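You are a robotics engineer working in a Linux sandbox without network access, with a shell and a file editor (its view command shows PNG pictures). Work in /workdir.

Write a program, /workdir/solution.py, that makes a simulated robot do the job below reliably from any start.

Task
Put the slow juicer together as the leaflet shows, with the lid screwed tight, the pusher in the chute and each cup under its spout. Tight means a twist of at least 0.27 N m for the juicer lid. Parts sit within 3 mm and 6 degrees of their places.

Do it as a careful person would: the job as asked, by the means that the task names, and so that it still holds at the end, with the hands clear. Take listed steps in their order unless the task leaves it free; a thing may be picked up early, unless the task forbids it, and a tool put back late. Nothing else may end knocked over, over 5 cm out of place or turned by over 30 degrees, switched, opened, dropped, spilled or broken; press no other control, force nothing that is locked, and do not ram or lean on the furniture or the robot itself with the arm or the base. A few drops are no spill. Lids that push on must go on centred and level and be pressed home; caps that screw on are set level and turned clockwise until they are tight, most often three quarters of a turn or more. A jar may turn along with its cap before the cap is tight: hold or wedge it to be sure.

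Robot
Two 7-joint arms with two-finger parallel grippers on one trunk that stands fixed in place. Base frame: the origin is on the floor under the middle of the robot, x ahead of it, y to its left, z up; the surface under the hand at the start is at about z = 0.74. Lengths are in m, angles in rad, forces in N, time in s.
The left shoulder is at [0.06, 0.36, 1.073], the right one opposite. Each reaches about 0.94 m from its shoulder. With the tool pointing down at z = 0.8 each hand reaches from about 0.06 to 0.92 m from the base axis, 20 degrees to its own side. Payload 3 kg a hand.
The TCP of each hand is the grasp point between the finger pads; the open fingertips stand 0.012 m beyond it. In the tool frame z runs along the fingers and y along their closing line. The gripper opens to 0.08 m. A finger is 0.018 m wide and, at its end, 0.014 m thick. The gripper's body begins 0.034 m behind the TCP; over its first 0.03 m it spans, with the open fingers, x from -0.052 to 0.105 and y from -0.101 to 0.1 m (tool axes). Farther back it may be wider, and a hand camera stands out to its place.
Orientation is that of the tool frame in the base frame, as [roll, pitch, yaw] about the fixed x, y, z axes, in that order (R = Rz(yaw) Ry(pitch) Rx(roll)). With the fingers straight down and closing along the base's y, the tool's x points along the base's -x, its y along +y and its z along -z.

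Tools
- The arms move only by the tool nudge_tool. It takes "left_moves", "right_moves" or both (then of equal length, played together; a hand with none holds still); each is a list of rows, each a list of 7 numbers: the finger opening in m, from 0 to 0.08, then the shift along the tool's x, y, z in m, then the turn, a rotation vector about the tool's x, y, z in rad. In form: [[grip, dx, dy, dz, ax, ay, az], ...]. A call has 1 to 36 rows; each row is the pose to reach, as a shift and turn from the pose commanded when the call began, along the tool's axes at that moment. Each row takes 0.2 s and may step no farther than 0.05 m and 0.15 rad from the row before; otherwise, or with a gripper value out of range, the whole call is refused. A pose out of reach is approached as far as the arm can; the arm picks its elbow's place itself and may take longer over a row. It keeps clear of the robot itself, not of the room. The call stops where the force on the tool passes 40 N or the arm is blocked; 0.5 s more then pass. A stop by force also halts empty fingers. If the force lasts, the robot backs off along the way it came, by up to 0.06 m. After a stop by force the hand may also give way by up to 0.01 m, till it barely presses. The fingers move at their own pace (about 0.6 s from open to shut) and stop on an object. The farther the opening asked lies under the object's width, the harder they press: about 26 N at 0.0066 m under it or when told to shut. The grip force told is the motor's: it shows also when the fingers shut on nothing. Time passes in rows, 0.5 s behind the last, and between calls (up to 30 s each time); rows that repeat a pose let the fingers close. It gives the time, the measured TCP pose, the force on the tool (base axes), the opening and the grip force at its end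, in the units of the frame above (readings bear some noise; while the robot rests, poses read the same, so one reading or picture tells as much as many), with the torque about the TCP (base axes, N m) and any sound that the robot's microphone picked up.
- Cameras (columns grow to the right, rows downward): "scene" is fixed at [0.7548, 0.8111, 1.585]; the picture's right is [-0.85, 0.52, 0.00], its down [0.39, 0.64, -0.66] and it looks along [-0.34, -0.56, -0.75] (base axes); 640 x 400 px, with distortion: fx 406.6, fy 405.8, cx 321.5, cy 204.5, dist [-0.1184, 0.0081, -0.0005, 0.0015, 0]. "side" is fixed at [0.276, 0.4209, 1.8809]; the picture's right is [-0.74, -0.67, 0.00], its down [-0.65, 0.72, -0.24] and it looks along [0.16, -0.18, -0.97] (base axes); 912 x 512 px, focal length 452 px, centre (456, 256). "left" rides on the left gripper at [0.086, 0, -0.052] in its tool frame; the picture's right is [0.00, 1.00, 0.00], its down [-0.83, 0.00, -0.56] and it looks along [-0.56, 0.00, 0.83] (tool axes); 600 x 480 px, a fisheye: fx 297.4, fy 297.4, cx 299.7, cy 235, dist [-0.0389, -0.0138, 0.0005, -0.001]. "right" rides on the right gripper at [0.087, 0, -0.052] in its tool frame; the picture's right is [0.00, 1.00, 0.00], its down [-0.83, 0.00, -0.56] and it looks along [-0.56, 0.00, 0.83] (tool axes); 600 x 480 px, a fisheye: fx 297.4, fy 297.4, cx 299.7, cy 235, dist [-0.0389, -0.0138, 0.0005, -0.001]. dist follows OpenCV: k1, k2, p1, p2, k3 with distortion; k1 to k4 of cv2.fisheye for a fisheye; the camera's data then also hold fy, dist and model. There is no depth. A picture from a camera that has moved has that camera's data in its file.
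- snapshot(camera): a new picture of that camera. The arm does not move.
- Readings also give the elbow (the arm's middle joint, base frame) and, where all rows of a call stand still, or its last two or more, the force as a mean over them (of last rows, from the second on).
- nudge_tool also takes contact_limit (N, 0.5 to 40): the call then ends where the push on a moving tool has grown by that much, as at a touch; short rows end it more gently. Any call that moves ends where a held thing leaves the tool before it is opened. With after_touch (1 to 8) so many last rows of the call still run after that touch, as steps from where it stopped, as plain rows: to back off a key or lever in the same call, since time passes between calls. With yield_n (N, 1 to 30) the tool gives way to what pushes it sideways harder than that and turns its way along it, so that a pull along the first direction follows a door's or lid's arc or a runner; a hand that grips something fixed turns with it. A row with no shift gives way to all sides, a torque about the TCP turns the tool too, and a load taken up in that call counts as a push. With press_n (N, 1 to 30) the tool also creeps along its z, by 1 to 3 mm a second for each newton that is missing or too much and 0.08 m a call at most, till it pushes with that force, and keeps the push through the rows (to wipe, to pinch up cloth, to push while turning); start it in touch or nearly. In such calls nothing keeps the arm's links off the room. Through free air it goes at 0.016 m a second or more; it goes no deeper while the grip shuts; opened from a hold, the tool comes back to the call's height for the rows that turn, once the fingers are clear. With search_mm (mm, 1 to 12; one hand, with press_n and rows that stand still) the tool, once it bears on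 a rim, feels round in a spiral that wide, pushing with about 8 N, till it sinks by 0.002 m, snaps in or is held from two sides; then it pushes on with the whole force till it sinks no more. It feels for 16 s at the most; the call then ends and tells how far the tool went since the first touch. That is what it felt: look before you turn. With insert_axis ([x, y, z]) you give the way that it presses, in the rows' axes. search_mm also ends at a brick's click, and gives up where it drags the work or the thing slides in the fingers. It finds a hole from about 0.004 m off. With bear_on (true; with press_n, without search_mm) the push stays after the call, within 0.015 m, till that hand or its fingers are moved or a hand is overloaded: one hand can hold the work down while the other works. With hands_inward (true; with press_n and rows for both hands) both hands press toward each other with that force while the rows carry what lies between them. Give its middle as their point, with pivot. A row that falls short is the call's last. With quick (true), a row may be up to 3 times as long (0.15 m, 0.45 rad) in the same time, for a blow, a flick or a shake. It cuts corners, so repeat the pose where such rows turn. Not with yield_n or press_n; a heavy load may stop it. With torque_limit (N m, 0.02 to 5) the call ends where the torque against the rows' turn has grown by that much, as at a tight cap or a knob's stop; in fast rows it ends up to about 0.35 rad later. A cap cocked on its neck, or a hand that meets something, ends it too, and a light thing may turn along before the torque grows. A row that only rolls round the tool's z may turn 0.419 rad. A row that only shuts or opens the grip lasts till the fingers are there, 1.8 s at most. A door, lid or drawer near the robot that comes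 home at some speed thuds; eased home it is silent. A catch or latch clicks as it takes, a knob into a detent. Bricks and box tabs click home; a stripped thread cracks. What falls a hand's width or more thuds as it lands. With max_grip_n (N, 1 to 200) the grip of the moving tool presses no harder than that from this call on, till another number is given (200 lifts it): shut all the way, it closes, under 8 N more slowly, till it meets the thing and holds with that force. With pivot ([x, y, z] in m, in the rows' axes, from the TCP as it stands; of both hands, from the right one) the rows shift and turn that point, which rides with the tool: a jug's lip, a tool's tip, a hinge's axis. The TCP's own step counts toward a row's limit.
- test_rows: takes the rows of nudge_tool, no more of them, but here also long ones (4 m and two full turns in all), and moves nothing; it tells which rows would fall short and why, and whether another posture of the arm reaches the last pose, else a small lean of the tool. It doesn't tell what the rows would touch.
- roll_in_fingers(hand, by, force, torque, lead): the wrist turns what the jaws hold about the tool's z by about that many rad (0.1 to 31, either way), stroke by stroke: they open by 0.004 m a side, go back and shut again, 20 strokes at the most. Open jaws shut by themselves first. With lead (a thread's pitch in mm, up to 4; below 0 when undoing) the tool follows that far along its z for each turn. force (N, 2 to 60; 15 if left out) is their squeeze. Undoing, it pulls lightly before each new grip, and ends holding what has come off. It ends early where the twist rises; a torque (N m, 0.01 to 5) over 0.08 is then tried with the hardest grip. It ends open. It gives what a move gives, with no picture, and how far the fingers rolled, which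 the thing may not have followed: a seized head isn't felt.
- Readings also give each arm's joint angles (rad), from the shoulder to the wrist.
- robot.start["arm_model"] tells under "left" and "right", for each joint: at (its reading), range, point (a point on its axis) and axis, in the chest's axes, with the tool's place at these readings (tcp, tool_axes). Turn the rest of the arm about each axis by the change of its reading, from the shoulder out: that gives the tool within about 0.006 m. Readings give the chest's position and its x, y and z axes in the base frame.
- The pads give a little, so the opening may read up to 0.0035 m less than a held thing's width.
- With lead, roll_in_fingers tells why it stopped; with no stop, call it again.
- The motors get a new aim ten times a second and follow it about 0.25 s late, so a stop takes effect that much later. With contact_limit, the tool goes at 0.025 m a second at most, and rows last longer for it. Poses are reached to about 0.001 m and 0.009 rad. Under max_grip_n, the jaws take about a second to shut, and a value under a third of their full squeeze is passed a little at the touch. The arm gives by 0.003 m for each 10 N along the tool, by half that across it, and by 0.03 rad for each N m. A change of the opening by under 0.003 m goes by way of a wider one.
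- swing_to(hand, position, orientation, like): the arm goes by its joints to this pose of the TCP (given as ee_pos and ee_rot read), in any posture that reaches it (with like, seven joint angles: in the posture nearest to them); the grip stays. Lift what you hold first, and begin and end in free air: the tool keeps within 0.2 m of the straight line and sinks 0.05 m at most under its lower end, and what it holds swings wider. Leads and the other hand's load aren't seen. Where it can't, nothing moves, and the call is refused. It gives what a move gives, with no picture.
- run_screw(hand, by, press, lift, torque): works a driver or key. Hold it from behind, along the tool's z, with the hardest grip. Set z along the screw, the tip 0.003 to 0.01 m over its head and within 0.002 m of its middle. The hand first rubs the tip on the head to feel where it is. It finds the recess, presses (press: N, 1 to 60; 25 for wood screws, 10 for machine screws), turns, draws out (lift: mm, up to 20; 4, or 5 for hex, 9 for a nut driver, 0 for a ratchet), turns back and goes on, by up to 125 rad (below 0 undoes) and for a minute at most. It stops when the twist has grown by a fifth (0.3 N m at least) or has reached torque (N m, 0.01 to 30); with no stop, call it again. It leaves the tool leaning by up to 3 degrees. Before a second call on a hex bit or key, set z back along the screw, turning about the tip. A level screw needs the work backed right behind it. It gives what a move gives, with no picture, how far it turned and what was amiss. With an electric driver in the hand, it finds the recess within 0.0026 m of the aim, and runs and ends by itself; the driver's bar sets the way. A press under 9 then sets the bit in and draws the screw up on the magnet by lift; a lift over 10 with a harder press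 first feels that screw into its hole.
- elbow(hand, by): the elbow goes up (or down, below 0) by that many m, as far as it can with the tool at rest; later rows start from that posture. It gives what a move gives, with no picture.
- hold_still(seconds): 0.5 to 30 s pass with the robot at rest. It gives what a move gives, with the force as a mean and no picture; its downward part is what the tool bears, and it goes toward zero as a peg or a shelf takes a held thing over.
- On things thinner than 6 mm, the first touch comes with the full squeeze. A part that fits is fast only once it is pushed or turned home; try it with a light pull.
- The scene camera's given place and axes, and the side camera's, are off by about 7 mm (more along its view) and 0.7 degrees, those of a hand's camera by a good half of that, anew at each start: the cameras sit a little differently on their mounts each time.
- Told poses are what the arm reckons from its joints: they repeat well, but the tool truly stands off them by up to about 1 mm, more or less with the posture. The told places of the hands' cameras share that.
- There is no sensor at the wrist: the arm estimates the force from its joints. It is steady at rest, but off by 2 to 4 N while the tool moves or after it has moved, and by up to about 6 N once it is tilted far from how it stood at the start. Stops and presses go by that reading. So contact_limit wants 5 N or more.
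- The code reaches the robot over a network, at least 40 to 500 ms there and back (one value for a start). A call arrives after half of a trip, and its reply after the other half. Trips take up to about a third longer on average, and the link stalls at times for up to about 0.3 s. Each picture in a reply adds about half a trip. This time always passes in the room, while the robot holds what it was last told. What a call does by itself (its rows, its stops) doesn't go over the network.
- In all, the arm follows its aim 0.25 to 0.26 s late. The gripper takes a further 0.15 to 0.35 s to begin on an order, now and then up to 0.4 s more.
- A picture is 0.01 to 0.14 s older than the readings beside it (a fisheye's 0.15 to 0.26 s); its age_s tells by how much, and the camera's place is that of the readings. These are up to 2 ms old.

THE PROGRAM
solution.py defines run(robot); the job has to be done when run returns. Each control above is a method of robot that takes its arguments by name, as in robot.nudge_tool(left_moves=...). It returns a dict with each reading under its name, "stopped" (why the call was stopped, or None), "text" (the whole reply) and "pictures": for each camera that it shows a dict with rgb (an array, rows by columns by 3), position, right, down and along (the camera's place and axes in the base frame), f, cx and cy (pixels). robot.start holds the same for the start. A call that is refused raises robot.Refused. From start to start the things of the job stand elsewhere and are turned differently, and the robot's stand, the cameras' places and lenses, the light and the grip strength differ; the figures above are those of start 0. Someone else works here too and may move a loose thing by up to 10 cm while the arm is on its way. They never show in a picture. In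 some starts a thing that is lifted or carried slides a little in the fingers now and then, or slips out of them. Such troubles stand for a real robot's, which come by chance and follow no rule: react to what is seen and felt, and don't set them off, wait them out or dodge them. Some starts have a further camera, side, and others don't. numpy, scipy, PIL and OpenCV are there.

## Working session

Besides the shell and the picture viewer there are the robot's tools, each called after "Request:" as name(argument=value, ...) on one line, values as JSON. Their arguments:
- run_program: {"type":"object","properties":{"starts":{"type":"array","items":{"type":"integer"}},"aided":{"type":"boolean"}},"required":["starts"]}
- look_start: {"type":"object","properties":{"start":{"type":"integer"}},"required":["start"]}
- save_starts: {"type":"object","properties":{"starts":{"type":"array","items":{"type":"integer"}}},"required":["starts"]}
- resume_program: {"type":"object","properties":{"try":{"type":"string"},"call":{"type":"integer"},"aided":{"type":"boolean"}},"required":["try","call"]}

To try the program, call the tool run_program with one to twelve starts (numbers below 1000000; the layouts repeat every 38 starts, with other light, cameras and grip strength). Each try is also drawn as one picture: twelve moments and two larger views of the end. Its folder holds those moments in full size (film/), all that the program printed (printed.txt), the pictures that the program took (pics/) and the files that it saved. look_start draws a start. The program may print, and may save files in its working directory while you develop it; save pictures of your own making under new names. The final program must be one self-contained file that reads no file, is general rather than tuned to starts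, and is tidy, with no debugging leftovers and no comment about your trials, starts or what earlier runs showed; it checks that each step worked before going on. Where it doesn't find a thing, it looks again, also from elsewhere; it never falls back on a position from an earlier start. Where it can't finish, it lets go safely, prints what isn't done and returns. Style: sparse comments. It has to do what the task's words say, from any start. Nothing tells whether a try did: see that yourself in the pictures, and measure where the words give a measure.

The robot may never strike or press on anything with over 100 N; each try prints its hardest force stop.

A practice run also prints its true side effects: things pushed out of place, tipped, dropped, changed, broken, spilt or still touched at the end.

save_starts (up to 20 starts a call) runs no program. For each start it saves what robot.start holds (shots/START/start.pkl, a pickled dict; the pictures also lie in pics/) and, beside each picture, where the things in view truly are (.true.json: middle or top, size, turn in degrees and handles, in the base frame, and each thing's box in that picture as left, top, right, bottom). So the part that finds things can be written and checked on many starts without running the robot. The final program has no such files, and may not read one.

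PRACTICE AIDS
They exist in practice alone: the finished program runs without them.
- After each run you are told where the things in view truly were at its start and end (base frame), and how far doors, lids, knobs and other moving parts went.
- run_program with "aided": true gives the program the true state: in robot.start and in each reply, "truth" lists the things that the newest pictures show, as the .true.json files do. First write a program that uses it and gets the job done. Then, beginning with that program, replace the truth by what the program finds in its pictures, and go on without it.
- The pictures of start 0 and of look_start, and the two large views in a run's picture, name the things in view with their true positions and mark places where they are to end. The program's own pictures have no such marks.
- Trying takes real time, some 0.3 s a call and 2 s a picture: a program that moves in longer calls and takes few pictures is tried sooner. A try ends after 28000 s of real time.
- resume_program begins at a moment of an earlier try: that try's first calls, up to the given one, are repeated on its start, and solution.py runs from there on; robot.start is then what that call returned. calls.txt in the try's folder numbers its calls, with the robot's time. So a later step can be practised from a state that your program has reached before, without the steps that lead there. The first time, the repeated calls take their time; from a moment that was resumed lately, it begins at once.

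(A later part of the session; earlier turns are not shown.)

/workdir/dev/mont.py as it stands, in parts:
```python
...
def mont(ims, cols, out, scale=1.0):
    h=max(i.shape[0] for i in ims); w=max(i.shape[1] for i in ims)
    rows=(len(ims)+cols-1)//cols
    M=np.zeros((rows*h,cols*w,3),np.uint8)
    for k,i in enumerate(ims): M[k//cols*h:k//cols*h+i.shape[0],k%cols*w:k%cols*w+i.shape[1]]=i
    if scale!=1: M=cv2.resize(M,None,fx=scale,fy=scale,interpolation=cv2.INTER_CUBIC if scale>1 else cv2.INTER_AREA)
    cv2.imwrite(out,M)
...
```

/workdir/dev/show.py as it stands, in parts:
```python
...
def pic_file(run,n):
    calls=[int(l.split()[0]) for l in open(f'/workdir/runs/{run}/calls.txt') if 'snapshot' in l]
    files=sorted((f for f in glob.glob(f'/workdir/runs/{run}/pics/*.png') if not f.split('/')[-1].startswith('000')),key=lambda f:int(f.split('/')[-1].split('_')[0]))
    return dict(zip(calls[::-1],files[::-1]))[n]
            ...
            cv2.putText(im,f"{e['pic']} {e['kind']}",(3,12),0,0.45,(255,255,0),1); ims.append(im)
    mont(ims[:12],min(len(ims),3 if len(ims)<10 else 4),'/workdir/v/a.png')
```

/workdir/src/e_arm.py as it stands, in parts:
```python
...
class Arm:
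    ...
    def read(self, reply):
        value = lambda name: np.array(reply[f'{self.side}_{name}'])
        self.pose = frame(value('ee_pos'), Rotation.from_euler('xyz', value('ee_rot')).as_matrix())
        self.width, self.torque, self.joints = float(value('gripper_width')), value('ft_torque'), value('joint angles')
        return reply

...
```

Request:
run_program(starts=[0,2,4,5,7,9,11,13,14,15,17,18], aided=true)

```text
start 0: the program ran to its end; ended at 526 s after 322 calls; force stops 1, the hardest at 40 N; side effects: none; picture: runs/013_start0/film.png
truly, at the start (base frame, m): juice cup middle [0.412, 0.205, 0.779], turned 163.0 degrees; pulp cup middle [0.461, -0.335, 0.784], turned 4.0 degrees; juicer bowl middle [0.587, 0.519, 0.777], turned -108.0 degrees; shaft seal middle [0.597, -0.292, 0.756], turned -62.0 degrees; wiper cage middle [0.397, 0.506, 0.782], turned -108.0 degrees; sieve basket middle [0.401, 0.344, 0.789], turned -49.0 degrees; auger middle [0.689, -0.273, 0.782], turned -69.0 degrees; pusher middle [0.365, -0.332, 0.774], turned -109.0 degrees; juicer lid middle [0.544, -0.14, 0.804], turned 81.0 degrees; slow juicer base middle [0.565, 0.1, 0.808], turned -90.0 degrees; juicer lid board middle [0.519, -0.182, 0.745], turned -93.0 degrees; juicer basket board middle [0.518, 0.414, 0.745], turned -97.0 degrees; bearing block middle [0.845, 0.377, 1.419], turned -90.0 degrees; slow juicer leaflet middle [0.83, 0.117, 0.873], turned -95.0 degrees
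truly, at the end (base frame, m): juice cup middle [0.565, 0.193, 0.787], turned 127.0 degrees; pulp cup middle [0.566, 0.007, 0.787], turned 91.0 degrees; juicer bowl middle [0.565, 0.1, 0.871], turned -91.0 degrees; shaft seal middle [0.566, 0.099, 0.854], turned -122.0 degrees; wiper cage middle [0.566, 0.1, 0.88], turned 179.0 degrees; sieve basket middle [0.565, 0.1, 0.887], turned -77.0 degrees; auger middle [0.565, 0.1, 0.901], turned -30.0 degrees; pusher middle [0.566, 0.1, 0.985], turned -39.0 degrees; juicer lid middle [0.565, 0.1, 0.94], turned -11.0 degrees; cocktail napkin middle [0.505, 0.748, 0.755], its own corners [[0.482, 0.77, 0.744], [0.471, 0.87, 0.741], [0.494, 0.686, 0.773], [0.587, 0.702, 0.74]], 32% lying open; juicer basket board middle [0.518, 0.414, 0.745], turned -97.0 degrees
seal: the fingers missed the seal

start 2: the program ran to its end; ended at 545 s after 335 calls; force stops 0; side effects: none; picture: runs/013_start2/film.png
truly, at the start (base frame, m): juice cup middle [0.431, -0.127, 0.779], turned 161.0 degrees; pulp cup middle [0.431, -0.44, 0.79], turned -108.0 degrees; juicer bowl middle [0.657, 0.268, 0.777], turned 17.0 degrees; shaft seal middle [0.77, -0.415, 0.745], turned -43.0 degrees; wiper cage middle [0.428, 0.271, 0.782], turned 55.0 degrees; sieve basket middle [0.46, 0.099, 0.789], turned -40.0 degrees; auger middle [0.701, -0.623, 0.768], turned -170.0 degrees; pusher middle [0.57, -0.458, 0.785], turned -147.0 degrees; juicer lid middle [0.658, -0.329, 0.804], turned -69.0 degrees; juicer lid board middle [0.557, -0.415, 0.745], turned -86.0 degrees; juicer basket board middle [0.552, 0.189, 0.745], turned -91.0 degrees; slow juicer base middle [0.615, -0.1, 0.808], turned -90.0 degrees; slow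 juicer leaflet middle [0.882, -0.074, 0.873], turned -82.0 degrees
truly, at the end (base frame, m): juice cup middle [0.615, -0.008, 0.787], turned -160.0 degrees; pulp cup middle [0.614, -0.193, 0.787], turned -53.0 degrees; juicer bowl middle [0.615, -0.1, 0.871], turned -91.0 degrees; shaft seal middle [0.616, -0.1, 0.854], turned 27.0 degrees; wiper cage middle [0.616, -0.1, 0.88], turned 0.0 degrees; sieve basket middle [0.616, -0.1, 0.887], turned -51.0 degrees; auger middle [0.615, -0.1, 0.901], turned -147.0 degrees; pusher middle [0.615, -0.099, 0.985], turned -124.0 degrees; juicer lid middle [0.615, -0.1, 0.94], turned 170.0 degrees

start 4: the program ran to its end; ended at 732 s after 488 calls; force stops 0; side effects: none; picture: runs/013_start4/film.png
truly, at the start (base frame, m): juice cup middle [0.456, -0.352, 0.79], turned -4.0 degrees; pulp cup middle [0.424, -0.532, 0.779], turned -103.0 degrees; juicer bowl middle [0.472, 0.311, 0.777], turned 112.0 degrees; shaft seal middle [0.58, -0.354, 0.756], turned 124.0 degrees; wiper cage middle [0.31, 0.411, 0.778], turned 123.0 degrees; sieve basket middle [0.305, 0.015, 0.778], turned 149.0 degrees; auger middle [0.316, -0.525, 0.782], turned 71.0 degrees; pusher middle [0.371, -0.333, 0.785], turned 153.0 degrees; juicer lid middle [0.557, -0.251, 0.804], turned 95.0 degrees; thumb nut middle [0.755, -0.387, 1.419], turned -90.0 degrees; thumb nut middle [0.755, -0.447, 1.419], turned -90.0 degrees; bearing block middle [0.745, 0.227, 1.419], turned -90.0 degrees; slow juicer base middle [0.465, -0.05, 0.808], turned -90.0 degrees; juicer lid board middle [0.438, -0.34, 0.745], turned -91.0 degrees; thumb nut middle [0.815, -0.447, 1.419], turned -90.0 degrees; juicer basket board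 middle [0.417, 0.247, 0.745], turned -98.0 degrees
truly, at the end (base frame, m): juice cup middle [0.464, 0.042, 0.787], turned 19.0 degrees; pulp cup middle [0.466, -0.145, 0.787], turned -44.0 degrees; juicer bowl middle [0.465, -0.049, 0.871], turned -91.0 degrees; wiper cage middle [0.465, -0.049, 0.88], turned -1.0 degrees; sieve basket middle [0.465, -0.049, 0.887], turned 114.0 degrees; auger middle [0.465, -0.05, 0.901], turned -150.0 degrees; pusher middle [0.465, -0.049, 0.985], turned 163.0 degrees; juicer lid middle [0.465, -0.049, 0.94], turned -15.0 degrees; cocktail napkin middle [0.405, 0.598, 0.755], its own corners [[0.382, 0.62, 0.744], [0.371, 0.72, 0.741], [0.394, 0.536, 0.773], [0.487, 0.552, 0.74]], 32% lying open; juicer basket board middle [0.417, 0.247, 0.745], turned -98.0 degrees; juicer lid board middle [0.438, -0.34, 0.745], turned -91.0 degrees
seal: the seal lies badly in the fingers
cage: the cage slipped out of the fingers
auger: the auger has moved

start 5: the program ran to its end; ended at 657 s after 328 calls; force stops 0; side effects: none; picture: runs/013_start5/film.png
truly, at the start (base frame, m): juice cup middle [0.355, -0.213, 0.79], turned -174.0 degrees; pulp cup middle [0.316, -0.059, 0.779], turned -41.0 degrees; juicer bowl middle [0.528, 0.453, 0.777], turned -99.0 degrees; shaft seal middle [0.422, -0.275, 0.756], turned 62.0 degrees; wiper cage middle [0.385, 0.454, 0.782], turned 83.0 degrees; sieve basket middle [0.442, 0.254, 0.789], turned 169.0 degrees; auger middle [0.473, -0.431, 0.782], turned -71.0 degrees; pusher middle [0.473, -0.141, 0.785], turned 126.0 degrees; juicer lid middle [0.64, -0.371, 0.799], turned 87.0 degrees; slow juicer base middle [0.515, 0.05, 0.808], turned -90.0 degrees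; juicer basket board middle [0.471, 0.357, 0.745], turned -96.0 degrees; juicer lid board middle [0.49, -0.242, 0.745], turned -90.0 degrees; slow juicer leaflet middle [0.81, 0.08, 0.873], turned -78.0 degrees; thumb nut middle [0.805, -0.287, 1.419], turned -90.0 degrees; bearing block middle [0.795, 0.327, 1.419], turned -90.0 degrees; thumb nut middle [0.805, -0.347, 1.419], turned -90.0 degrees
truly, at the end (base frame, m): juice cup middle [0.515, 0.142, 0.787], turned -148.0 degrees; pulp cup middle [0.517, -0.042, 0.787], turned -39.0 degrees; juicer bowl middle [0.515, 0.049, 0.871], turned -90.0 degrees; wiper cage middle [0.514, 0.049, 0.88], turned 0.0 degrees; sieve basket middle [0.515, 0.048, 0.887], turned 141.0 degrees; auger middle [0.473, -0.431, 0.782], turned -71.0 degrees; pusher middle [0.473, -0.141, 0.785], turned 125.0 degrees; juicer lid middle [0.64, -0.371, 0.799], turned 87.0 degrees; cocktail napkin middle [0.455, 0.698, 0.755], its own corners [[0.432, 0.72, 0.744], [0.421, 0.82, 0.741], [0.444, 0.636, 0.773], [0.537, 0.652, 0.74]], 32% lying open; juicer basket board middle [0.471, 0.357, 0.745], turned -96.0 degrees; juicer lid board middle [0.49, -0.242, 0.745], turned -90.0 degrees
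sieve: the sieve was not found
Stopped: the sieve could not be put in its place. Not done: sieve, auger, lid, pusher

start 7: the program ran to its end; ended at 608 s after 322 calls; force stops 0; side effects: none; picture: runs/013_start7/film.png
truly, at the start (base frame, m): juice cup middle [0.315, -0.173, 0.779], turned -179.0 degrees; pulp cup middle [0.285, -0.29, 0.779], turned -165.0 degrees; juicer bowl middle [0.476, 0.124, 0.777], turned -174.0 degrees; shaft seal middle [0.609, -0.456, 0.756], turned -23.0 degrees; wiper cage middle [0.39, 0.313, 0.782], turned 30.0 degrees; sieve basket middle [0.265, 0.046, 0.778], turned 138.0 degrees; auger middle [0.593, -0.175, 0.782], turned -1.0 degrees; pusher middle [0.449, -0.581, 0.774], turned 178.0 degrees; juicer lid middle [0.498, -0.338, 0.804], turned -116.0 degrees; slow juicer base middle [0.465, -0.1, 0.808], turned -90.0 degrees; juicer lid board middle [0.466, -0.392, 0.745], turned -89.0 degrees; bearing block middle [0.745, 0.177, 1.419], turned -90.0 degrees; juicer basket board middle [0.429, 0.2, 0.745], turned -99.0 degrees; slow juicer leaflet middle [0.783, -0.078, 0.873], turned -97.0 degrees; bearing block middle [0.787, 0.177, 1.419], turned -90.0 degrees; mash pan middle [0.805, 0.273, 1.433], turned -90.0 degrees
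truly, at the end (base frame, m): juice cup middle [0.465, -0.007, 0.787], turned -141.0 degrees; pulp cup middle [0.465, -0.192, 0.787], turned 67.0 degrees; juicer bowl middle [0.465, -0.101, 0.871], turned -91.0 degrees; shaft seal middle [0.465, -0.1, 0.854], turned 105.0 degrees; wiper cage middle [0.464, -0.101, 0.88], turned -1.0 degrees; sieve basket middle [0.465, -0.101, 0.887], turned 132.0 degrees; auger middle [0.465, -0.1, 0.901], turned -32.0 degrees; pusher middle [0.466, -0.101, 0.985], turned -124.0 degrees; juicer lid middle [0.465, -0.101, 0.94], turned 129.0 degrees; cocktail napkin middle [0.405, 0.548, 0.755], its own corners [[0.382, 0.57, 0.744], [0.371, 0.67, 0.741], [0.394, 0.486, 0.773], [0.487, 0.502, 0.74]], 32% lying open; juicer basket board middle [0.429, 0.2, 0.745], turned -99.0 degrees; juicer lid board middle [0.466, -0.392, 0.745], turned -89.0 degrees

start 9: the program ran to its end; ended at 604 s after 368 calls; force stops 0; side effects: none; picture: runs/013_start9/film.png
truly, at the start (base frame, m): juice cup middle [0.433, -0.333, 0.79], turned -157.0 degrees; pulp cup middle [0.343, -0.093, 0.779], turned 178.0 degrees; juicer bowl middle [0.612, 0.247, 0.777], turned 81.0 degrees; shaft seal middle [0.527, -0.405, 0.756], turned 89.0 degrees; wiper cage middle [0.336, 0.408, 0.782], turned 179.0 degrees; sieve basket middle [0.336, 0.088, 0.778], turned 173.0 degrees; auger middle [0.731, -0.291, 0.768], turned 78.0 degrees; pusher middle [0.591, -0.413, 0.785], turned 112.0 degrees; juicer lid middle [0.543, -0.235, 0.804], turned -77.0 degrees; juicer lid board middle [0.516, -0.299, 0.745], turned -84.0 degrees; slow juicer base middle [0.515, 0.0, 0.808], turned -90.0 degrees; juicer basket board middle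 [0.477, 0.315, 0.745], turned -93.0 degrees; slow juicer leaflet middle [0.82, -0.013, 0.873], turned -82.0 degrees; bearing block middle [0.795, 0.277, 1.419], turned -90.0 degrees
truly, at the end (base frame, m): juice cup middle [0.515, 0.093, 0.787], turned -132.0 degrees; pulp cup middle [0.516, -0.093, 0.787], turned -175.0 degrees; juicer bowl middle [0.515, 0.0, 0.871], turned -91.0 degrees; shaft seal middle [0.515, 0.0, 0.854], turned 134.0 degrees; wiper cage middle [0.516, 0.0, 0.88], turned 88.0 degrees; sieve basket middle [0.516, 0.0, 0.887], turned 171.0 degrees; auger middle [0.515, 0.0, 0.901], turned 34.0 degrees; pusher middle [0.516, 0.0, 0.985], turned 124.0 degrees; juicer lid middle [0.515, 0.0, 0.94], turned -179.0 degrees; cocktail napkin middle [0.455, 0.648, 0.755], its own corners [[0.432, 0.67, 0.744], [0.421, 0.77, 0.741], [0.444, 0.586, 0.773], [0.537, 0.602, 0.74]], 32% lying open; juicer basket board middle [0.477, 0.315, 0.745], turned -93.0 degrees; juicer lid board middle [0.516, -0.299, 0.745], turned -84.0 degrees
bowl: the bowl slipped out of the fingers

start 11: the program ran to its end; ended at 428 s after 207 calls; force stops 0; side effects: none; picture: runs/013_start11/film.png
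truly, at the start (base frame, m): juice cup middle [0.68, -0.13, 0.779], turned 104.0 degrees; pulp cup middle [0.453, -0.334, 0.79], turned 76.0 degrees; juicer bowl middle [0.717, 0.377, 0.777], turned 63.0 degrees; shaft seal middle [0.423, -0.027, 0.745], turned -108.0 degrees; wiper cage middle [0.549, 0.291, 0.782], turned -35.0 degrees; sieve basket middle [0.432, 0.097, 0.778], turned 32.0 degrees; auger middle [0.63, -0.468, 0.782], turned -102.0 degrees; pusher middle [0.602, -0.189, 0.785], turned 6.0 degrees; juicer lid middle [0.652, -0.319, 0.804], turned -16.0 degrees; juicer lid board middle [0.54, -0.292, 0.745], turned -90.0 degrees; juicer basket board middle [0.566, 0.329, 0.745], turned -85.0 degrees; thumb nut middle [0.855, -0.337, 1.419], turned -90.0 degrees; thumb nut middle [0.855, -0.397, 1.419], turned -90.0 degrees; slow juicer base middle [0.565, 0.0, 0.808], turned -90.0 degrees
truly, at the end (base frame, m): juice cup middle [0.68, -0.13, 0.779], turned 104.0 degrees; pulp cup middle [0.453, -0.334, 0.79], turned 76.0 degrees; juicer bowl middle [0.717, 0.377, 0.777], turned 63.0 degrees; shaft seal middle [0.423, -0.027, 0.745], turned -108.0 degrees; wiper cage middle [0.549, 0.291, 0.782], turned -35.0 degrees; sieve basket middle [0.432, 0.097, 0.778], turned 32.0 degrees; auger middle [0.63, -0.468, 0.782], turned -102.0 degrees; pusher middle [0.602, -0.189, 0.785], turned 6.0 degrees; juicer lid middle [0.652, -0.319, 0.804], turned -16.0 degrees; cocktail napkin middle [0.505, 0.648, 0.755], its own corners [[0.482, 0.67, 0.744], [0.471, 0.77, 0.741], [0.494, 0.586, 0.773], [0.587, 0.602, 0.74]], 32% lying open
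juice cup: the juice cup has moved
juice cup: the juice cup has moved
juice cup: the juice cup has moved
juice cup: the juice cup has moved
juice cup: the juice cup has moved
juice cup: the juice cup has moved
juice cup: the juice cup has moved
juice cup: the juice cup has moved
juice cup: the juice cup has moved
juice cup: the juice cup has moved
Stopped: the juice cup could not be put in its place. Not done: juice cup, pulp cup, bowl, seal, cage, sieve, auger, lid, pusher

start 13: the program ran to its end; ended at 610 s after 273 calls; force stops 0; side effects: none; picture: runs/013_start13/film.png
truly, at the start (base frame, m): juice cup middle [0.351, -0.26, 0.79], turned 92.0 degrees; pulp cup middle [0.677, -0.374, 0.779], turned 170.0 degrees; juicer bowl middle [0.62, 0.291, 0.777], turned 38.0 degrees; shaft seal middle [0.329, -0.349, 0.754], turned 145.0 degrees; wiper cage middle [0.364, 0.323, 0.782], turned 114.0 degrees; sieve basket middle [0.37, 0.093, 0.778], turned -80.0 degrees; auger middle [0.414, -0.503, 0.793], turned -137.0 degrees; pusher middle [0.301, -0.523, 0.774], turned 144.0 degrees; juicer lid middle [0.523, -0.295, 0.804], turned -16.0 degrees; juicer lid board middle [0.482, -0.378, 0.745], turned -94.0 degrees; slow juicer base middle [0.515, -0.05, 0.808], turned -90.0 degrees; bearing block middle [0.795, 0.227, 1.419], turned -90.0 degrees; bearing block middle [0.837, 0.227, 1.419], turned -90.0 degrees; juicer basket board middle [0.504, 0.252, 0.745], turned -92.0 degrees; crank middle [0.851, 0.157, 1.458], turned -90.0 degrees; slow juicer leaflet middle [0.835, -0.052, 0.873], turned -92.0 degrees
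truly, at the end (base frame, m): juice cup middle [0.515, 0.043, 0.787], turned 121.0 degrees; pulp cup middle [0.516, -0.142, 0.787], turned -111.0 degrees; juicer bowl middle [0.515, -0.051, 0.871], turned -90.0 degrees; shaft seal middle [0.329, -0.349, 0.754], turned 145.0 degrees; wiper cage middle [0.364, 0.323, 0.782], turned 114.0 degrees; sieve basket middle [0.37, 0.093, 0.778], turned -80.0 degrees; auger middle [0.414, -0.503, 0.793], turned -137.0 degrees; pusher middle [0.301, -0.523, 0.774], turned 144.0 degrees; juicer lid middle [0.523, -0.295, 0.804], turned -16.0 degrees; cocktail napkin middle [0.455, 0.598, 0.755], its own corners [[0.432, 0.62, 0.744], [0.421, 0.72, 0.741], [0.444, 0.536, 0.773], [0.537, 0.552, 0.74]], 32% lying open; juicer lid board middle [0.482, -0.378, 0.745], turned -94.0 degrees; juicer basket board middle [0.504, 0.252, 0.745], turned -92.0 degrees
seal: the left arm was held up: out of reach
seal: the left arm was held up: out of reach
seal: the left arm was held up: out of reach
seal: the left arm was held up: out of reach
seal: the left arm was held up: out of reach
seal: the left arm was held up: out of reach
seal: the left arm was held up: out of reach
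seal: the left arm was held up: out of reach
seal: the left arm was held up: out of reach
seal: the left arm was held up: out of reach
Stopped: the seal could not be put in its place. Not done: seal, cage, sieve, auger, lid, pusher

start 14: the program ran to its end; ended at 492 s after 313 calls; force stops 0; side effects: none; picture: runs/013_start14/film.png
truly, at the start (base frame, m): juice cup middle [0.469, -0.249, 0.779], turned -41.0 degrees; pulp cup middle [0.701, -0.505, 0.784], turned -26.0 degrees; juicer bowl middle [0.789, 0.245, 0.777], turned -179.0 degrees; shaft seal middle [0.65, -0.226, 0.756], turned 65.0 degrees; wiper cage middle [0.494, 0.362, 0.778], turned 129.0 degrees; sieve basket middle [0.606, 0.188, 0.789], turned 162.0 degrees; auger middle [0.843, -0.342, 0.782], turned -16.0 degrees; pusher middle [0.84, -0.48, 0.774], turned -138.0 degrees; juicer lid middle [0.718, -0.364, 0.804], turned 29.0 degrees; juicer lid board middle [0.66, -0.353, 0.745], turned -86.0 degrees; slow juicer base middle [0.665, -0.05, 0.808], turned -90.0 degrees; juicer basket board middle [0.641, 0.236, 0.745], turned -86.0 degrees
truly, at the end (base frame, m): juice cup middle [0.666, 0.043, 0.787], turned -174.0 degrees; pulp cup middle [0.665, -0.142, 0.787], turned 27.0 degrees; juicer bowl middle [0.665, -0.05, 0.871], turned -91.0 degrees; shaft seal middle [0.665, -0.05, 0.854], turned 51.0 degrees; wiper cage middle [0.664, -0.05, 0.88], turned 89.0 degrees; sieve basket middle [0.664, -0.05, 0.887], turned 147.0 degrees; auger middle [0.665, -0.05, 0.901], turned -30.0 degrees; pusher middle [0.664, -0.05, 0.985], turned -103.0 degrees; juicer lid middle [0.665, -0.05, 0.94], turned -62.0 degrees

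start 15: the program ran to its end; ended at 569 s after 343 calls; force stops 0; side effects: none; picture: runs/013_start15/film.png
truly, at the start (base frame, m): juice cup middle [0.741, 0.09, 0.779], turned -25.0 degrees; pulp cup middle [0.497, -0.361, 0.779], turned -83.0 degrees; juicer bowl middle [0.694, 0.52, 0.777], turned -56.0 degrees; shaft seal middle [0.853, -0.16, 0.745], turned -75.0 degrees; wiper cage middle [0.533, 0.504, 0.782], turned -69.0 degrees; sieve basket middle [0.499, 0.367, 0.789], turned -42.0 degrees; auger middle [0.664, -0.303, 0.793], turned 5.0 degrees; pusher middle [0.465, -0.258, 0.785], turned 145.0 degrees; juicer lid middle [0.457, 0.077, 0.793], turned -168.0 degrees; juicer lid board middle [0.572, -0.181, 0.745], turned -87.0 degrees; juicer basket board middle [0.613, 0.406, 0.745], turned -85.0 degrees; slow juicer base middle [0.615, 0.1, 0.808], turned -90.0 degrees
truly, at the end (base frame, m): juice cup middle [0.615, 0.192, 0.787], turned 50.0 degrees; pulp cup middle [0.615, 0.008, 0.787], turned -41.0 degrees; juicer bowl middle [0.615, 0.099, 0.871], turned -91.0 degrees; wiper cage middle [0.615, 0.099, 0.88], turned -91.0 degrees; sieve basket middle [0.616, 0.099, 0.887], turned -88.0 degrees; auger middle [0.615, 0.1, 0.901], turned 31.0 degrees; pusher middle [0.615, 0.1, 0.985], turned -173.0 degrees; juicer lid middle [0.615, 0.099, 0.94], turned 124.0 degrees
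pulp cup: the pulp cup has moved

start 17: the program ran to its end; ended at 589 s after 318 calls; force stops 0; side effects: none; picture: runs/013_start17/film.png
truly, at the start (base frame, m): juice cup middle [0.486, -0.52, 0.779], turned 18.0 degrees; pulp cup middle [0.57, -0.4, 0.79], turned 123.0 degrees; juicer bowl middle [0.596, 0.214, 0.777], turned 156.0 degrees; shaft seal middle [0.589, -0.594, 0.745], turned -89.0 degrees; wiper cage middle [0.496, 0.373, 0.782], turned 77.0 degrees; sieve basket middle [0.416, -0.063, 0.778], turned 179.0 degrees; auger middle [0.693, -0.161, 0.782], turned -167.0 degrees; pusher middle [0.372, -0.427, 0.774], turned 123.0 degrees; juicer lid middle [0.46, -0.26, 0.804], turned -83.0 degrees; juicer lid board middle [0.553, -0.331, 0.745], turned -89.0 degrees; juicer basket board middle [0.568, 0.27, 0.745], turned -95.0 degrees; slow juicer base middle [0.565, -0.05, 0.808], turned -90.0 degrees; bearing block middle [0.845, 0.227, 1.419], turned -90.0 degrees; slow juicer leaflet middle [0.877, -0.088, 0.873], turned -88.0 degrees
truly, at the end (base frame, m): juice cup middle [0.565, 0.043, 0.787], turned 72.0 degrees; pulp cup middle [0.566, -0.142, 0.787], turned 176.0 degrees; juicer bowl middle [0.565, -0.049, 0.871], turned -91.0 degrees; shaft seal middle [0.565, -0.05, 0.854], turned -61.0 degrees; wiper cage middle [0.565, -0.049, 0.88], turned -1.0 degrees; sieve basket middle [0.566, -0.049, 0.887], turned -152.0 degrees; auger middle [0.565, -0.05, 0.901], turned 149.0 degrees; pusher middle [0.565, -0.049, 0.985], turned 165.0 degrees; juicer lid middle [0.565, -0.049, 0.94], turned 150.0 degrees; cocktail napkin middle [0.505, 0.598, 0.755], its own corners [[0.482, 0.62, 0.744], [0.471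, 0.72, 0.741], [0.494, 0.536, 0.773], [0.587, 0.552, 0.74]], 32% lying open
bowl: the bowl has moved

start 18: the program ran to its end; ended at 553 s after 332 calls; force stops 0; side effects: none; picture: runs/013_start18/film.png
truly, at the start (base frame, m): juice cup middle [0.585, -0.292, 0.79], turned 134.0 degrees; pulp cup middle [0.424, -0.518, 0.779], turned -164.0 degrees; juicer bowl middle [0.661, 0.289, 0.777], turned 80.0 degrees; shaft seal middle [0.606, -0.55, 0.745], turned 143.0 degrees; wiper cage middle [0.458, 0.33, 0.782], turned -159.0 degrees; sieve basket middle [0.462, 0.205, 0.789], turned -8.0 degrees; auger middle [0.695, -0.153, 0.782], turned -27.0 degrees; pusher middle [0.441, -0.402, 0.785], turned -57.0 degrees; juicer lid middle [0.722, -0.373, 0.8], turned -118.0 degrees; bearing block middle [0.845, 0.227, 1.419], turned -90.0 degrees; slow juicer base middle [0.565, -0.05, 0.808], turned -90.0 degrees; juicer lid board middle [0.54, -0.342, 0.745], turned -90.0 degrees; bearing block middle [0.887, 0.227, 1.419], turned -90.0 degrees; juicer basket board middle [0.555, 0.246, 0.745], turned -83.0 degrees; mash pan middle [0.905, 0.323, 1.433], turned -90.0 degrees; bearing block middle [0.929, 0.227, 1.419], turned -90.0 degrees
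truly, at the end (base frame, m): juice cup middle [0.565, 0.043, 0.787], turned 175.0 degrees; pulp cup middle [0.565, -0.143, 0.787], turned -120.0 degrees; juicer bowl middle [0.565, -0.05, 0.871], turned -90.0 degrees; shaft seal middle [0.565, -0.05, 0.854], turned 140.0 degrees; wiper cage middle [0.566, -0.05, 0.88], turned -180.0 degrees; sieve basket middle [0.566, -0.05, 0.887], turned -25.0 degrees; auger middle [0.731, -0.049, 0.768], turned -157.0 degrees; pusher middle [0.441, -0.402, 0.785], turned -57.0 degrees; juicer lid middle [0.722, -0.373, 0.8], turned -118.0 degrees; cocktail napkin middle [0.505, 0.598, 0.755], its own corners [[0.482, 0.62, 0.744], [0.471, 0.72, 0.741], [0.494, 0.536, 0.773], [0.587, 0.552, 0.74]], 32% lying open
bowl: the bowl slipped out of the fingers
auger: the auger slipped out of the fingers
auger: the auger was hemmed in
auger: the auger was hemmed in
auger: the auger was hemmed in
auger: the auger was hemmed in
auger: the auger was hemmed in
auger: the auger was hemmed in
auger: the auger was hemmed in
auger: the auger was hemmed in
auger: the auger was hemmed in
Stopped: the auger could not be put in its place. Not done: auger, lid, pusher
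```

```bash
cd /workdir; L() { cut -c1-215 runs/013_start$1/log.txt | grep -v "target" | sed 's/true t/T/; s/stopped in row//'; }; echo "## 0"; L 0 | sed -n '/===== seal/,/took/p'; echo "## 5"; L 5 | sed -n '/===== sieve/,$p'; echo "## 11"; L 11 | sed -n '/===== juice/,$p' | head -9; echo "## 13"; L 13 | sed -n '/===== seal/,$p' | head -12
```

```text
## 0
132   217  ===== seal
141   232    refresh seal True p[ 595.8 -291.6   10.9] t0.0 y0 | err[-1.  0. -0.] T0 y-62.0
141   232    seen seal p[ 595.8 -291.6   10.9] t0.0 y0 | err[-1.  0. -0.] T0 y-62.0 merit [0.76, 0.79]
141   232    plan ('4.7', 'right', 'p[ 596. -292.   25.] lean0 y-18', 'seat', 'p[563. 100. 123.] lean0 y90')
147   242    TROUBLE in take the fingers missed the seal
155   252    refresh seal True p[ 615.  -234.2   11.2] t0.0 y0 | err[-1.  1.  0.] T0 y-62.0
161   260    refresh seal True p[ 614.1 -234.7   11.1] t0.0 y2 | err[-2.  0.  0.] T0 y-62.0
161   260    seen seal p[ 614.1 -234.7   11.1] t0.0 y2 | err[-2.  0.  0.] T0 y-62.0 merit [0.75, 0.74]
161   260    plan ('5.2', 'right', 'p[ 614. -235.   25.] lean0 y128', 'seat', 'p[563. 100. 123.] lean0 y90')
167   271    took seal p[ 614.3 -234.8   11. ] t0.0 y2 w 30.5 q [ 0.02  0.61  0.18  2.11 -0.24  0.45 -1.85]
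## 5
187   369  ===== sieve
193   378    refresh sieve True p[442.6 252.4  10.9] t0.0 y6 | err[ 1. -2. -0.] T0 y169.0
193   378    seen sieve p[442.6 252.4  10.9] t0.0 y6 | err[ 1. -2. -0.] T0 y169.0 merit [0.65, 0.68]
193   378    plan ('-0.1', 'left', 'p[407. 237.  88.] lean0 y-66', 'seat', 'p[475.  49. 186.] lean0 y-90')
199   392    took sieve p[442.7 252.5  10.9] t0.0 y8 w 3.0 q [ 0.47  0.06 -0.12  2.82  0.02  0.26 -0.78]
203   399    gauge p[513.8  47.8 202.6] t1.6 y-15 | err[ 1. -1.  1.] T0 y141.0 slid [-1.8 -1.4  0.1] [  3.   3. -48.] s0 0.52 max 0.54 k0 w 3.0
205   401    gauge p[513.3  48.1 177. ] t1.8 y-15 | err[-1. -1.  1.] T0 y141.0 slid [-1.7 -1.5 -0.1] [  5.   4. -50.] s0 0.55 max 0.55 k0 w 3.0
207   403    gauge p[514.9  47.3 176.6] t1.9 y-15 | err[-0. -1.  1.] T0 y141.0 slid [-1.9 -1.4 -0.1] [  7.   6. -53.] s0 0.55 max 0.56 k0 w 3.0
208   409    .  {'contact_limit': 8} z186.4 F [0.1, 2.2, 0.2] T [-0.21, -0.1, 0.06] w 0.003  20 (left hand): CONTACT
209   409    gaugeN p[514.9  46.1 109. ] t2.4 y-15 | err[ 1. -2. -0.] T0 y141.0 slid [-2.2 -1.1  0.2] [  3.   1. -53.] s0 0.55 max 0.55 k0 w 3.0
209   409    pressed True proud -0.3
212   413    sits False p[515.5  46.1 109.2] t0.5 y-15 | err[ 0. -2.  0.] T0 y141.0 off seat [ 2.1 -3.3 -0.2] s0 0.67 max 0.67 k0
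218   422    refresh sieve True p[519.5 -18.5  64.8] t98.6 y4 | err[-33. -66. -88.] T0 y141.0
227   451    refresh sieve True p[552.1  35.5 160.6] t81.1 y-5 | err[ 7. 10. 19.] T0 y141.0
237   476    refresh sieve True p[521.4 -16.4  65.3] t96.7 y9 | err[-31. -64. -86.] T0 y141.0
267   538    refresh sieve True p[519.2  70.  110.1] t2.7 y-2 | err[ 4. 20.  1.] T0 y141.0
278   563    refresh sieve False p[519.2  70.  110.1] t2.7 y-2 | err[ 4. 20.  1.] T0 y141.0
324   644    TROUBLE in inspect the sieve was not found
324   644    TROUBLE in assemble the sieve could not be put in its place
328   656  END real 900 cpu 104
## 11
 51    66  ===== juice cup
 57   106    refresh juice cup True p[ 679.1 -130.2   -0.2] t0.0 y11 | err[-1. -0. -0.] T0 y104.0
 57   106    seen juice cup p[ 679.1 -130.2   -0.2] t0.0 y11 | err[-1. -0. -0.] T0 y104.0 merit [0.65, 0.59]
 57   106    plan ('1.6', 'left', 'p[ 679. -130.   70.] lean0 y-7', 'seat', 'p[564.  92.  78.] lean0 y-90')
 62   119    TROUBLE in take the juice cup has moved
 72   138    refresh juice cup True p[ 678.9 -130.5   -0.2] t0.0 y19 | err[-1. -0. -0.] T0 y104.0
 72   138    seen juice cup p[ 678.9 -130.5   -0.2] t0.0 y19 | err[-1. -0. -0.] T0 y104.0 merit [0.68, 0.64]
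 72   138    plan ('1.7', 'left', 'p[ 679. -130.   70.] lean0 y1', 'seat', 'p[564.  92.  78.] lean0 y-90')
 77   151    TROUBLE in take the juice cup has moved
## 13
129   206  ===== seal
137   222    refresh seal True p[ 334.2 -348.7    9.3] t47.7 y-10 | err[ 2.  0. -1.] T47 y145.0
137   222    seen seal p[ 334.2 -348.7    9.3] t47.7 y-10 | err[ 2.  0. -1.] T47 y145.0 merit [0.8, 0.65]
137   222    plan ('8.0', 'left', 'p[ 324. -348.   19.] lean48 y170', 'seat', 'p[516. -49. 123.] lean0 y-90')
141   240    . left hand out of reach, approached as far as the arm can: row 1 (row 1: the arm would meet the other arm; short by 0.033 m and 0.087 rad)
141   240    TROUBLE in take the left arm was held up: out of reach
152   261    refresh seal True p[ 334.3 -348.9    9.5] t48.1 y-10 | err[ 2.  0. -1.] T47 y145.0
152   261    seen seal p[ 334.3 -348.9    9.5] t48.1 y-10 | err[ 2.  0. -1.] T47 y145.0 merit [0.8, 0.66]
152   261    plan ('8.0', 'left', 'p[ 324. -348.   19.] lean48 y170', 'seat', 'p[516. -49. 123.] lean0 y-90')
155   278    . left hand out of reach, approached as far as the arm can: row 31 (row 31: the arm would meet the other arm; short by 0.004 m and 0.017 rad)
156   279    . left hand out of reach, approached as far as the arm can: row 1 (row 1: the arm would meet the other arm; short by 0.043 m and 0.122 rad)
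156   279    TROUBLE in take the left arm was held up: out of reach
```

```bash
cd /workdir && L() { cut -c1-215 runs/013_start$1/log.txt | grep -v "target\|TROUBLE in [icpa]" | sed 's/true t/T/; s/stopped in row//'; }; echo "## 18"; L 18 | sed -n '/===== bowl/,/===== seal/p' | grep -v gauge;  L 18 | sed -n '/===== auger/,$p' | head -14; echo "## 9";  L 9 | sed -n '/===== bowl/,/===== seal/p'| grep -v gauge; echo "## 4"; L 4 | sed -n '/===== seal/,/===== sieve/p' | grep -v "gauge p" | head -50
```

```text
## 18
103   169  ===== bowl
111   184    refresh bowl True p[661.9 289.6  10.6] t0.0 y80 | err[ 1.  1. -0.] T0 y80.0
111   184    seen bowl p[661.9 289.6  10.6] t0.0 y80 | err[ 1.  1. -0.] T0 y80.0 merit [0.65, 0.69]
111   184    plan ('1.6', 'left', 'p[655. 338.  59.] lean0 y8', 'seat', 'p[581. -96. 153.] lean0 y-162')
117   194    took bowl p[662.  289.6  10.6] t0.0 y80 w 3.4 q [ 0.21  0.58 -0.16  2.03  0.18  0.54  0.06]
125   207    refresh bowl True p[663.  290.7  10.7] t0.0 y83 | err[ 1.  1. -0.] T0 y82.0
125   207    seen bowl p[663.  290.7  10.7] t0.0 y83 | err[ 1.  1. -0.] T0 y82.0 merit [0.66, 0.63]
125   207    plan ('1.6', 'left', 'p[654. 338.  59.] lean0 y11', 'seat', 'p[581. -96. 153.] lean0 y-162')
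131   218    took bowl p[663.1 290.8  10.5] t0.0 y83 w 3.4 q [ 0.22  0.58 -0.17  2.04  0.18  0.54  0.11]
140   234    .  {'contact_limit': 8} z154.2 F [1.1, 1.1, 5.5] T [0.02, 0.26, -0.03] w 0.0034 
141   234    pressed True proud -1.1
144   239    sits True p[565.9 -49.7 104.4] t0.2 y-90 | err[ 1.  0. -1.] T0 y-90.0 off seat [ 0.1  0.1 -1. ] s0 0.55 max 0.55 k0
144   239  ===== seal
224   375  ===== auger
233   392    refresh auger True p[ 695.5 -153.5   -0.4] t0.0 y24 | err[ 0. -0. -0.] T0 y-27.0
233   392    seen auger p[ 695.5 -153.5   -0.4] t0.0 y24 | err[ 0. -0. -0.] T0 y-27.0 merit [0.6, 0.55]
233   392    plan ('0.1', 'right', 'p[ 696. -154.   79.] lean0 y132', 'seat', 'p[566. -50. 198.] lean0 y72')
240   404    took auger p[ 695.8 -153.5   -0.7] t0.0 y23 w 17.4 q [ 0.29  0.7   0.03  1.73 -0.04  0.72 -1.95]
242   408    .  {} z282.6 F [1.3, -0.7, -1.3] T [0.2, 0.12, 0.02] w 0.0  10 (right hand): the held thing left the tool heard: thud
249   421    refresh auger False p[ 680.6 -135.4    0. ] t0.0 y0 | err[-50. -86.  14.] T84 y-157.0
279   468    refresh auger True p[755.1 -85.3  22. ] t83.3 y-28 | err[ 2. -1. -1.] T84 y-157.0
279   468    seen auger p[755.1 -85.3  22. ] t83.3 y-28 | err[ 2. -1. -1.] T84 y-157.0 merit [0.54, 0.5]
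279   468    plan None
279   468    make_room
279   468      plan None
279   468      plan None
279   468    TROUBLE in take the auger was hemmed in
## 9
 98   155  ===== bowl
107   170    refresh bowl True p[611.2 246.4  10.7] t0.0 y81 | err[-1. -1. -0.] T0 y81.0
107   170    seen bowl p[611.2 246.4  10.7] t0.0 y81 | err[-1. -1. -0.] T0 y81.0 merit [0.6, 0.64]
107   170    plan ('1.6', 'left', 'p[603. 294.  59.] lean0 y9', 'seat', 'p[529. -46. 154.] lean0 y-162')
113   180    took bowl p[611.1 246.3  10.8] t0.0 y81 w 3.2 q [ 0.15  0.48 -0.03  2.22  0.03  0.44  0.26]
115   184    .  {} z193.9 F [0.6, 1.5, 0.2] T [-0.16, 0.08, -0.04] w 0.0  12 (left hand): the held thing left the tool heard: thud
122   193    refresh bowl True p[610.3 239.9  10.7] t0.0 y79 | err[-1. -1. -0.] T0 y78.0
128   203    refresh bowl True p[610.  239.7  10.8] t0.0 y79 | err[-1. -1. -0.] T0 y78.0
128   203    seen bowl p[610.  239.7  10.8] t0.0 y79 | err[-1. -1. -0.] T0 y78.0 merit [0.57, 0.66]
128   203    plan ('1.6', 'left', 'p[604. 288.  59.] lean0 y7', 'seat', 'p[529. -46. 154.] lean0 y-162')
134   213    took bowl p[609.7 239.5  10.7] t0.0 y79 w 3.1 q [ 0.15  0.48 -0.02  2.21  0.02  0.46  0.24]
146   232    .  {'contact_limit': 8} z153.2 F [-0.8, 3.2, 4.4] T [-0.38, 0.15, 0.08] w 0.0032 
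147   232    pressed True proud -0.2
150   236    sits True p[514.3  -1.4 105.1] t0.2 y-89 | err[ 0. -1.  0.] T0 y-90.0 off seat [-0.2 -0.4 -0.3] s0 0.50 max 0.50 k0
150   236  ===== seal
## 4
132   206  ===== seal
141   222    refresh seal True p[ 578.4 -354.1   10.6] t0.0 y-11 | err[-2. -0. -0.] T0 y124.0
141   222    seen seal p[ 578.4 -354.1   10.6] t0.0 y-11 | err[-2. -0. -0.] T0 y124.0 merit [0.73, 0.75]
141   222    plan ('5.0', 'right', 'p[ 578. -354.   25.] lean0 y79', 'seat', 'p[463. -51. 123.] lean0 y90')
147   232    took seal p[ 578.3 -354.1   10.6] t0.0 y-13 w 31.7 q [-0.18  0.52  0.16  2.29 -0.24  0.34 -1.17]
159   248    .  {'contact_limit': 8} z128.7 F [-0.1, -0.1, 0.4] T [0.05, -0.02, 0.23] w 0.0317  9 (right hand): CONTACT
159   248    pressed False proud 7.6
164   253    .  {'contact_limit': 8} z129.6 F [-0.9, -1.4, 1.6] T [0.07, -0.04, 0.08] w 0.0317  9 (right hand): CONTACT
164   253    pressed False proud 8.5
172   260    .  {'contact_limit': 8} z145.3 F [-0.1, 0.8, -1.8] T [-0.08, -0.06, 0.0] w 0.0317  5 (right hand): CONTACT
172   260    pressed False proud 24.0
178   266    .  {'contact_limit': 8} z145.3 F [-0.1, -1.3, -1.0] T [0.1, -0.04, 0.06] w 0.0317  6 (right hand): CONTACT
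178   266    pressed False proud 24.0
184   272    .  {'contact_limit': 8} z133.1 F [1.5, 0.0, -1.8] T [0.0, -0.08, 0.05] w 0.0317  8 (right hand): CONTACT
184   272    pressed False proud 11.8
194   281    .  {'contact_limit': 8} z136.2 F [3.3, 3.4, -2.7] T [0.02, -0.01, 0.02] w 0.0311  8 (right hand): CONTACT
194   281    pressed False proud 14.1
196   282    plan None
197   285    plan None
199   292    put_down
201   295      .  {'contact_limit': 6} z23.5 F [-0.7, -0.3, 0.3] T [0.1, -0.06, 0.21] w 0.0309  10 (right hand): CONTACT
209   308    refresh seal True p[ 577.6 -354.6   10.7] t0.0 y-13 | err[-1. -1. -0.] T0 y132.0
209   308    seen seal p[ 577.6 -354.6   10.7] t0.0 y-13 | err[-1. -1. -0.] T0 y132.0 merit [0.72, 0.76]
209   308    plan ('4.9', 'right', 'p[ 578. -355.   25.] lean0 y77', 'seat', 'p[463. -51. 124.] lean0 y90')
215   318    took seal p[ 577.6 -354.4   10.8] t0.0 y-14 w 30.9 q [ 0.21  0.52 -0.16  2.3   0.26  0.34 -1.51]
226   332    .  {'contact_limit': 8} z128.6 F [1.5, -0.9, 3.7] T [0.09, 0.23, 0.19] w 0.0309 
227   332    gaugeN p[463.4 -51.4 116.7] t2.2 y-3 | err[-2. -0. -0.] T2 y147.0 slid [ 0.4 -1.2 -2.1] [-144.   15.   53.] s0 0.62 max 0.64 k0 w 30.9
227   332    pressed True proud 6.4
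230   335    sits True p[463.4 -51.7 109.1] t0.1 y-3 | err[-2. -2.  0.] T0 y146.0 off seat [-0.3 -1.  -0.8] s0 0.71 max 0.71 k0
230   335  ===== cage
239   350    refresh cage True p[309.1 404.6   7.1] t8.8 y33 | err[-2. -2. -0.] T9 y123.0
239   350    seen cage p[309.1 404.6   7.1] t8.8 y33 | err[-2. -2. -0.] T9 y123.0 merit [0.72, 0.74]
239   350    plan ('2.3', 'left', 'p[341. 388.  78.] lean27 y50', 'seat', 'p[422. -64. 176.] lean21 y-72')
245   359    took cage p[309.  404.5   7.2] t8.9 y33 w 3.2 q [-0.13  0.01 -0.09  2.86  0.62  0.68  0.08]
247   365    .  {} z251.1 F [-0.8, 0.2, 1.5] T [0.08, 0.06, 0.06] w 0.0  23 (left hand): the held thing left the tool heard: thud
255   375    refresh cage True p[482.5 175.3  10.7] t0.0 y52 | err[-2. -1. -0.] T0 y52.0
261   383    refresh cage True p[482.6 174.9  10.5] t0.0 y52 | err[-1. -1. -0.] T0 y52.0
261   383    seen cage p[482.6 174.9  10.5] t0.0 y52 | err[-1. -1. -0.] T0 y52.0 merit [0.78, 0.76]
261   383    plan ('-0.1', 'left', 'p[519. 199.  74.] lean0 y-56', 'seat', 'p[505. -64. 174.] lean0 y-108')
267   394    took cage p[482.8 174.7  10.6] t0.0 y52 w 4.3 q [ 0.45  0.32 -0.1   2.43  0.07  0.39 -0.68]
274   406    .  {'contact_limit': 8} z172.8 F [2.6, 1.3, 2.7] T [-0.21, 0.47, 0.14] w 0.0043 
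275   406    gaugeN p[463.  -51.2 108.5] t0.0 y-0 | err[-2. -1. -0.] T0 y0.0 slid [ 0.9 -0.5  0.1] [  9. -10.  -2.] s0 0.54 max 0.54 k0 w 4.3
275   406    pressed True proud -1.7
278   410    sits True p[462.9 -50.7 108.4] t0.2 y-0 | err[-1. -1. -1.] T0 y0.0 off seat [-0.8 -0.  -1.5] s0 0.63 max 0.63 k0
278   410  ===== sieve
```

```bash
cd /workdir && grep -n "40 N\|passed\|force on the tool" runs/013_start0/log.txt | grep -v CONTACT | cut -c1-260; sed -n '142,148p' runs/013_start0/calls.txt | tr '\n' ';'; echo; sed -n '58,63p' runs/013_start11/calls.txt | tr '\n' ';'; cd dev; python3 - <<'E'
from show import *
ims=[]
for run,n in (('013_start0',[c for c in range(142,148) if 'snapshot' in open('/workdir/runs/013_start0/calls.txt').read().split('\n')[c-1]][-1]),('013_start11',62),('013_start18',279),('013_start5',212)):
    im=cv2.imread(pic_file(run,n))[::-1,::-1].copy(); cv2.putText(im,f'{run} {n}',(3,14),0,0.5,(255,255,0),1); ims.append(im)
mont(ims,2,'/workdir/v/a.png')
E
```

```text
1:  2     6  . swing_to [ 0.05 -0.   -0.04 -0.   -0.03  0.01  0.03] z382.6 F [0.7, 0.2, -1.1] T [0.11, 0.15, 0.26] w 0.08 stopped (right hand): the force on the tool passed its limit at 40 N (the readings are from after the stop)
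142 236.4 s nudge_tool;143 237.8 s nudge_tool;144 237.8 s snapshot;145 238.9 s nudge_tool;146 240.8 s nudge_tool;147 242.4 s nudge_tool;148 243.8 s nudge_tool;
58 111.2 s nudge_tool;59 112.3 s nudge_tool;60 117.9 s nudge_tool;61 119.2 s nudge_tool;62 119.4 s snapshot;63 120.6 s nudge_tool;
```

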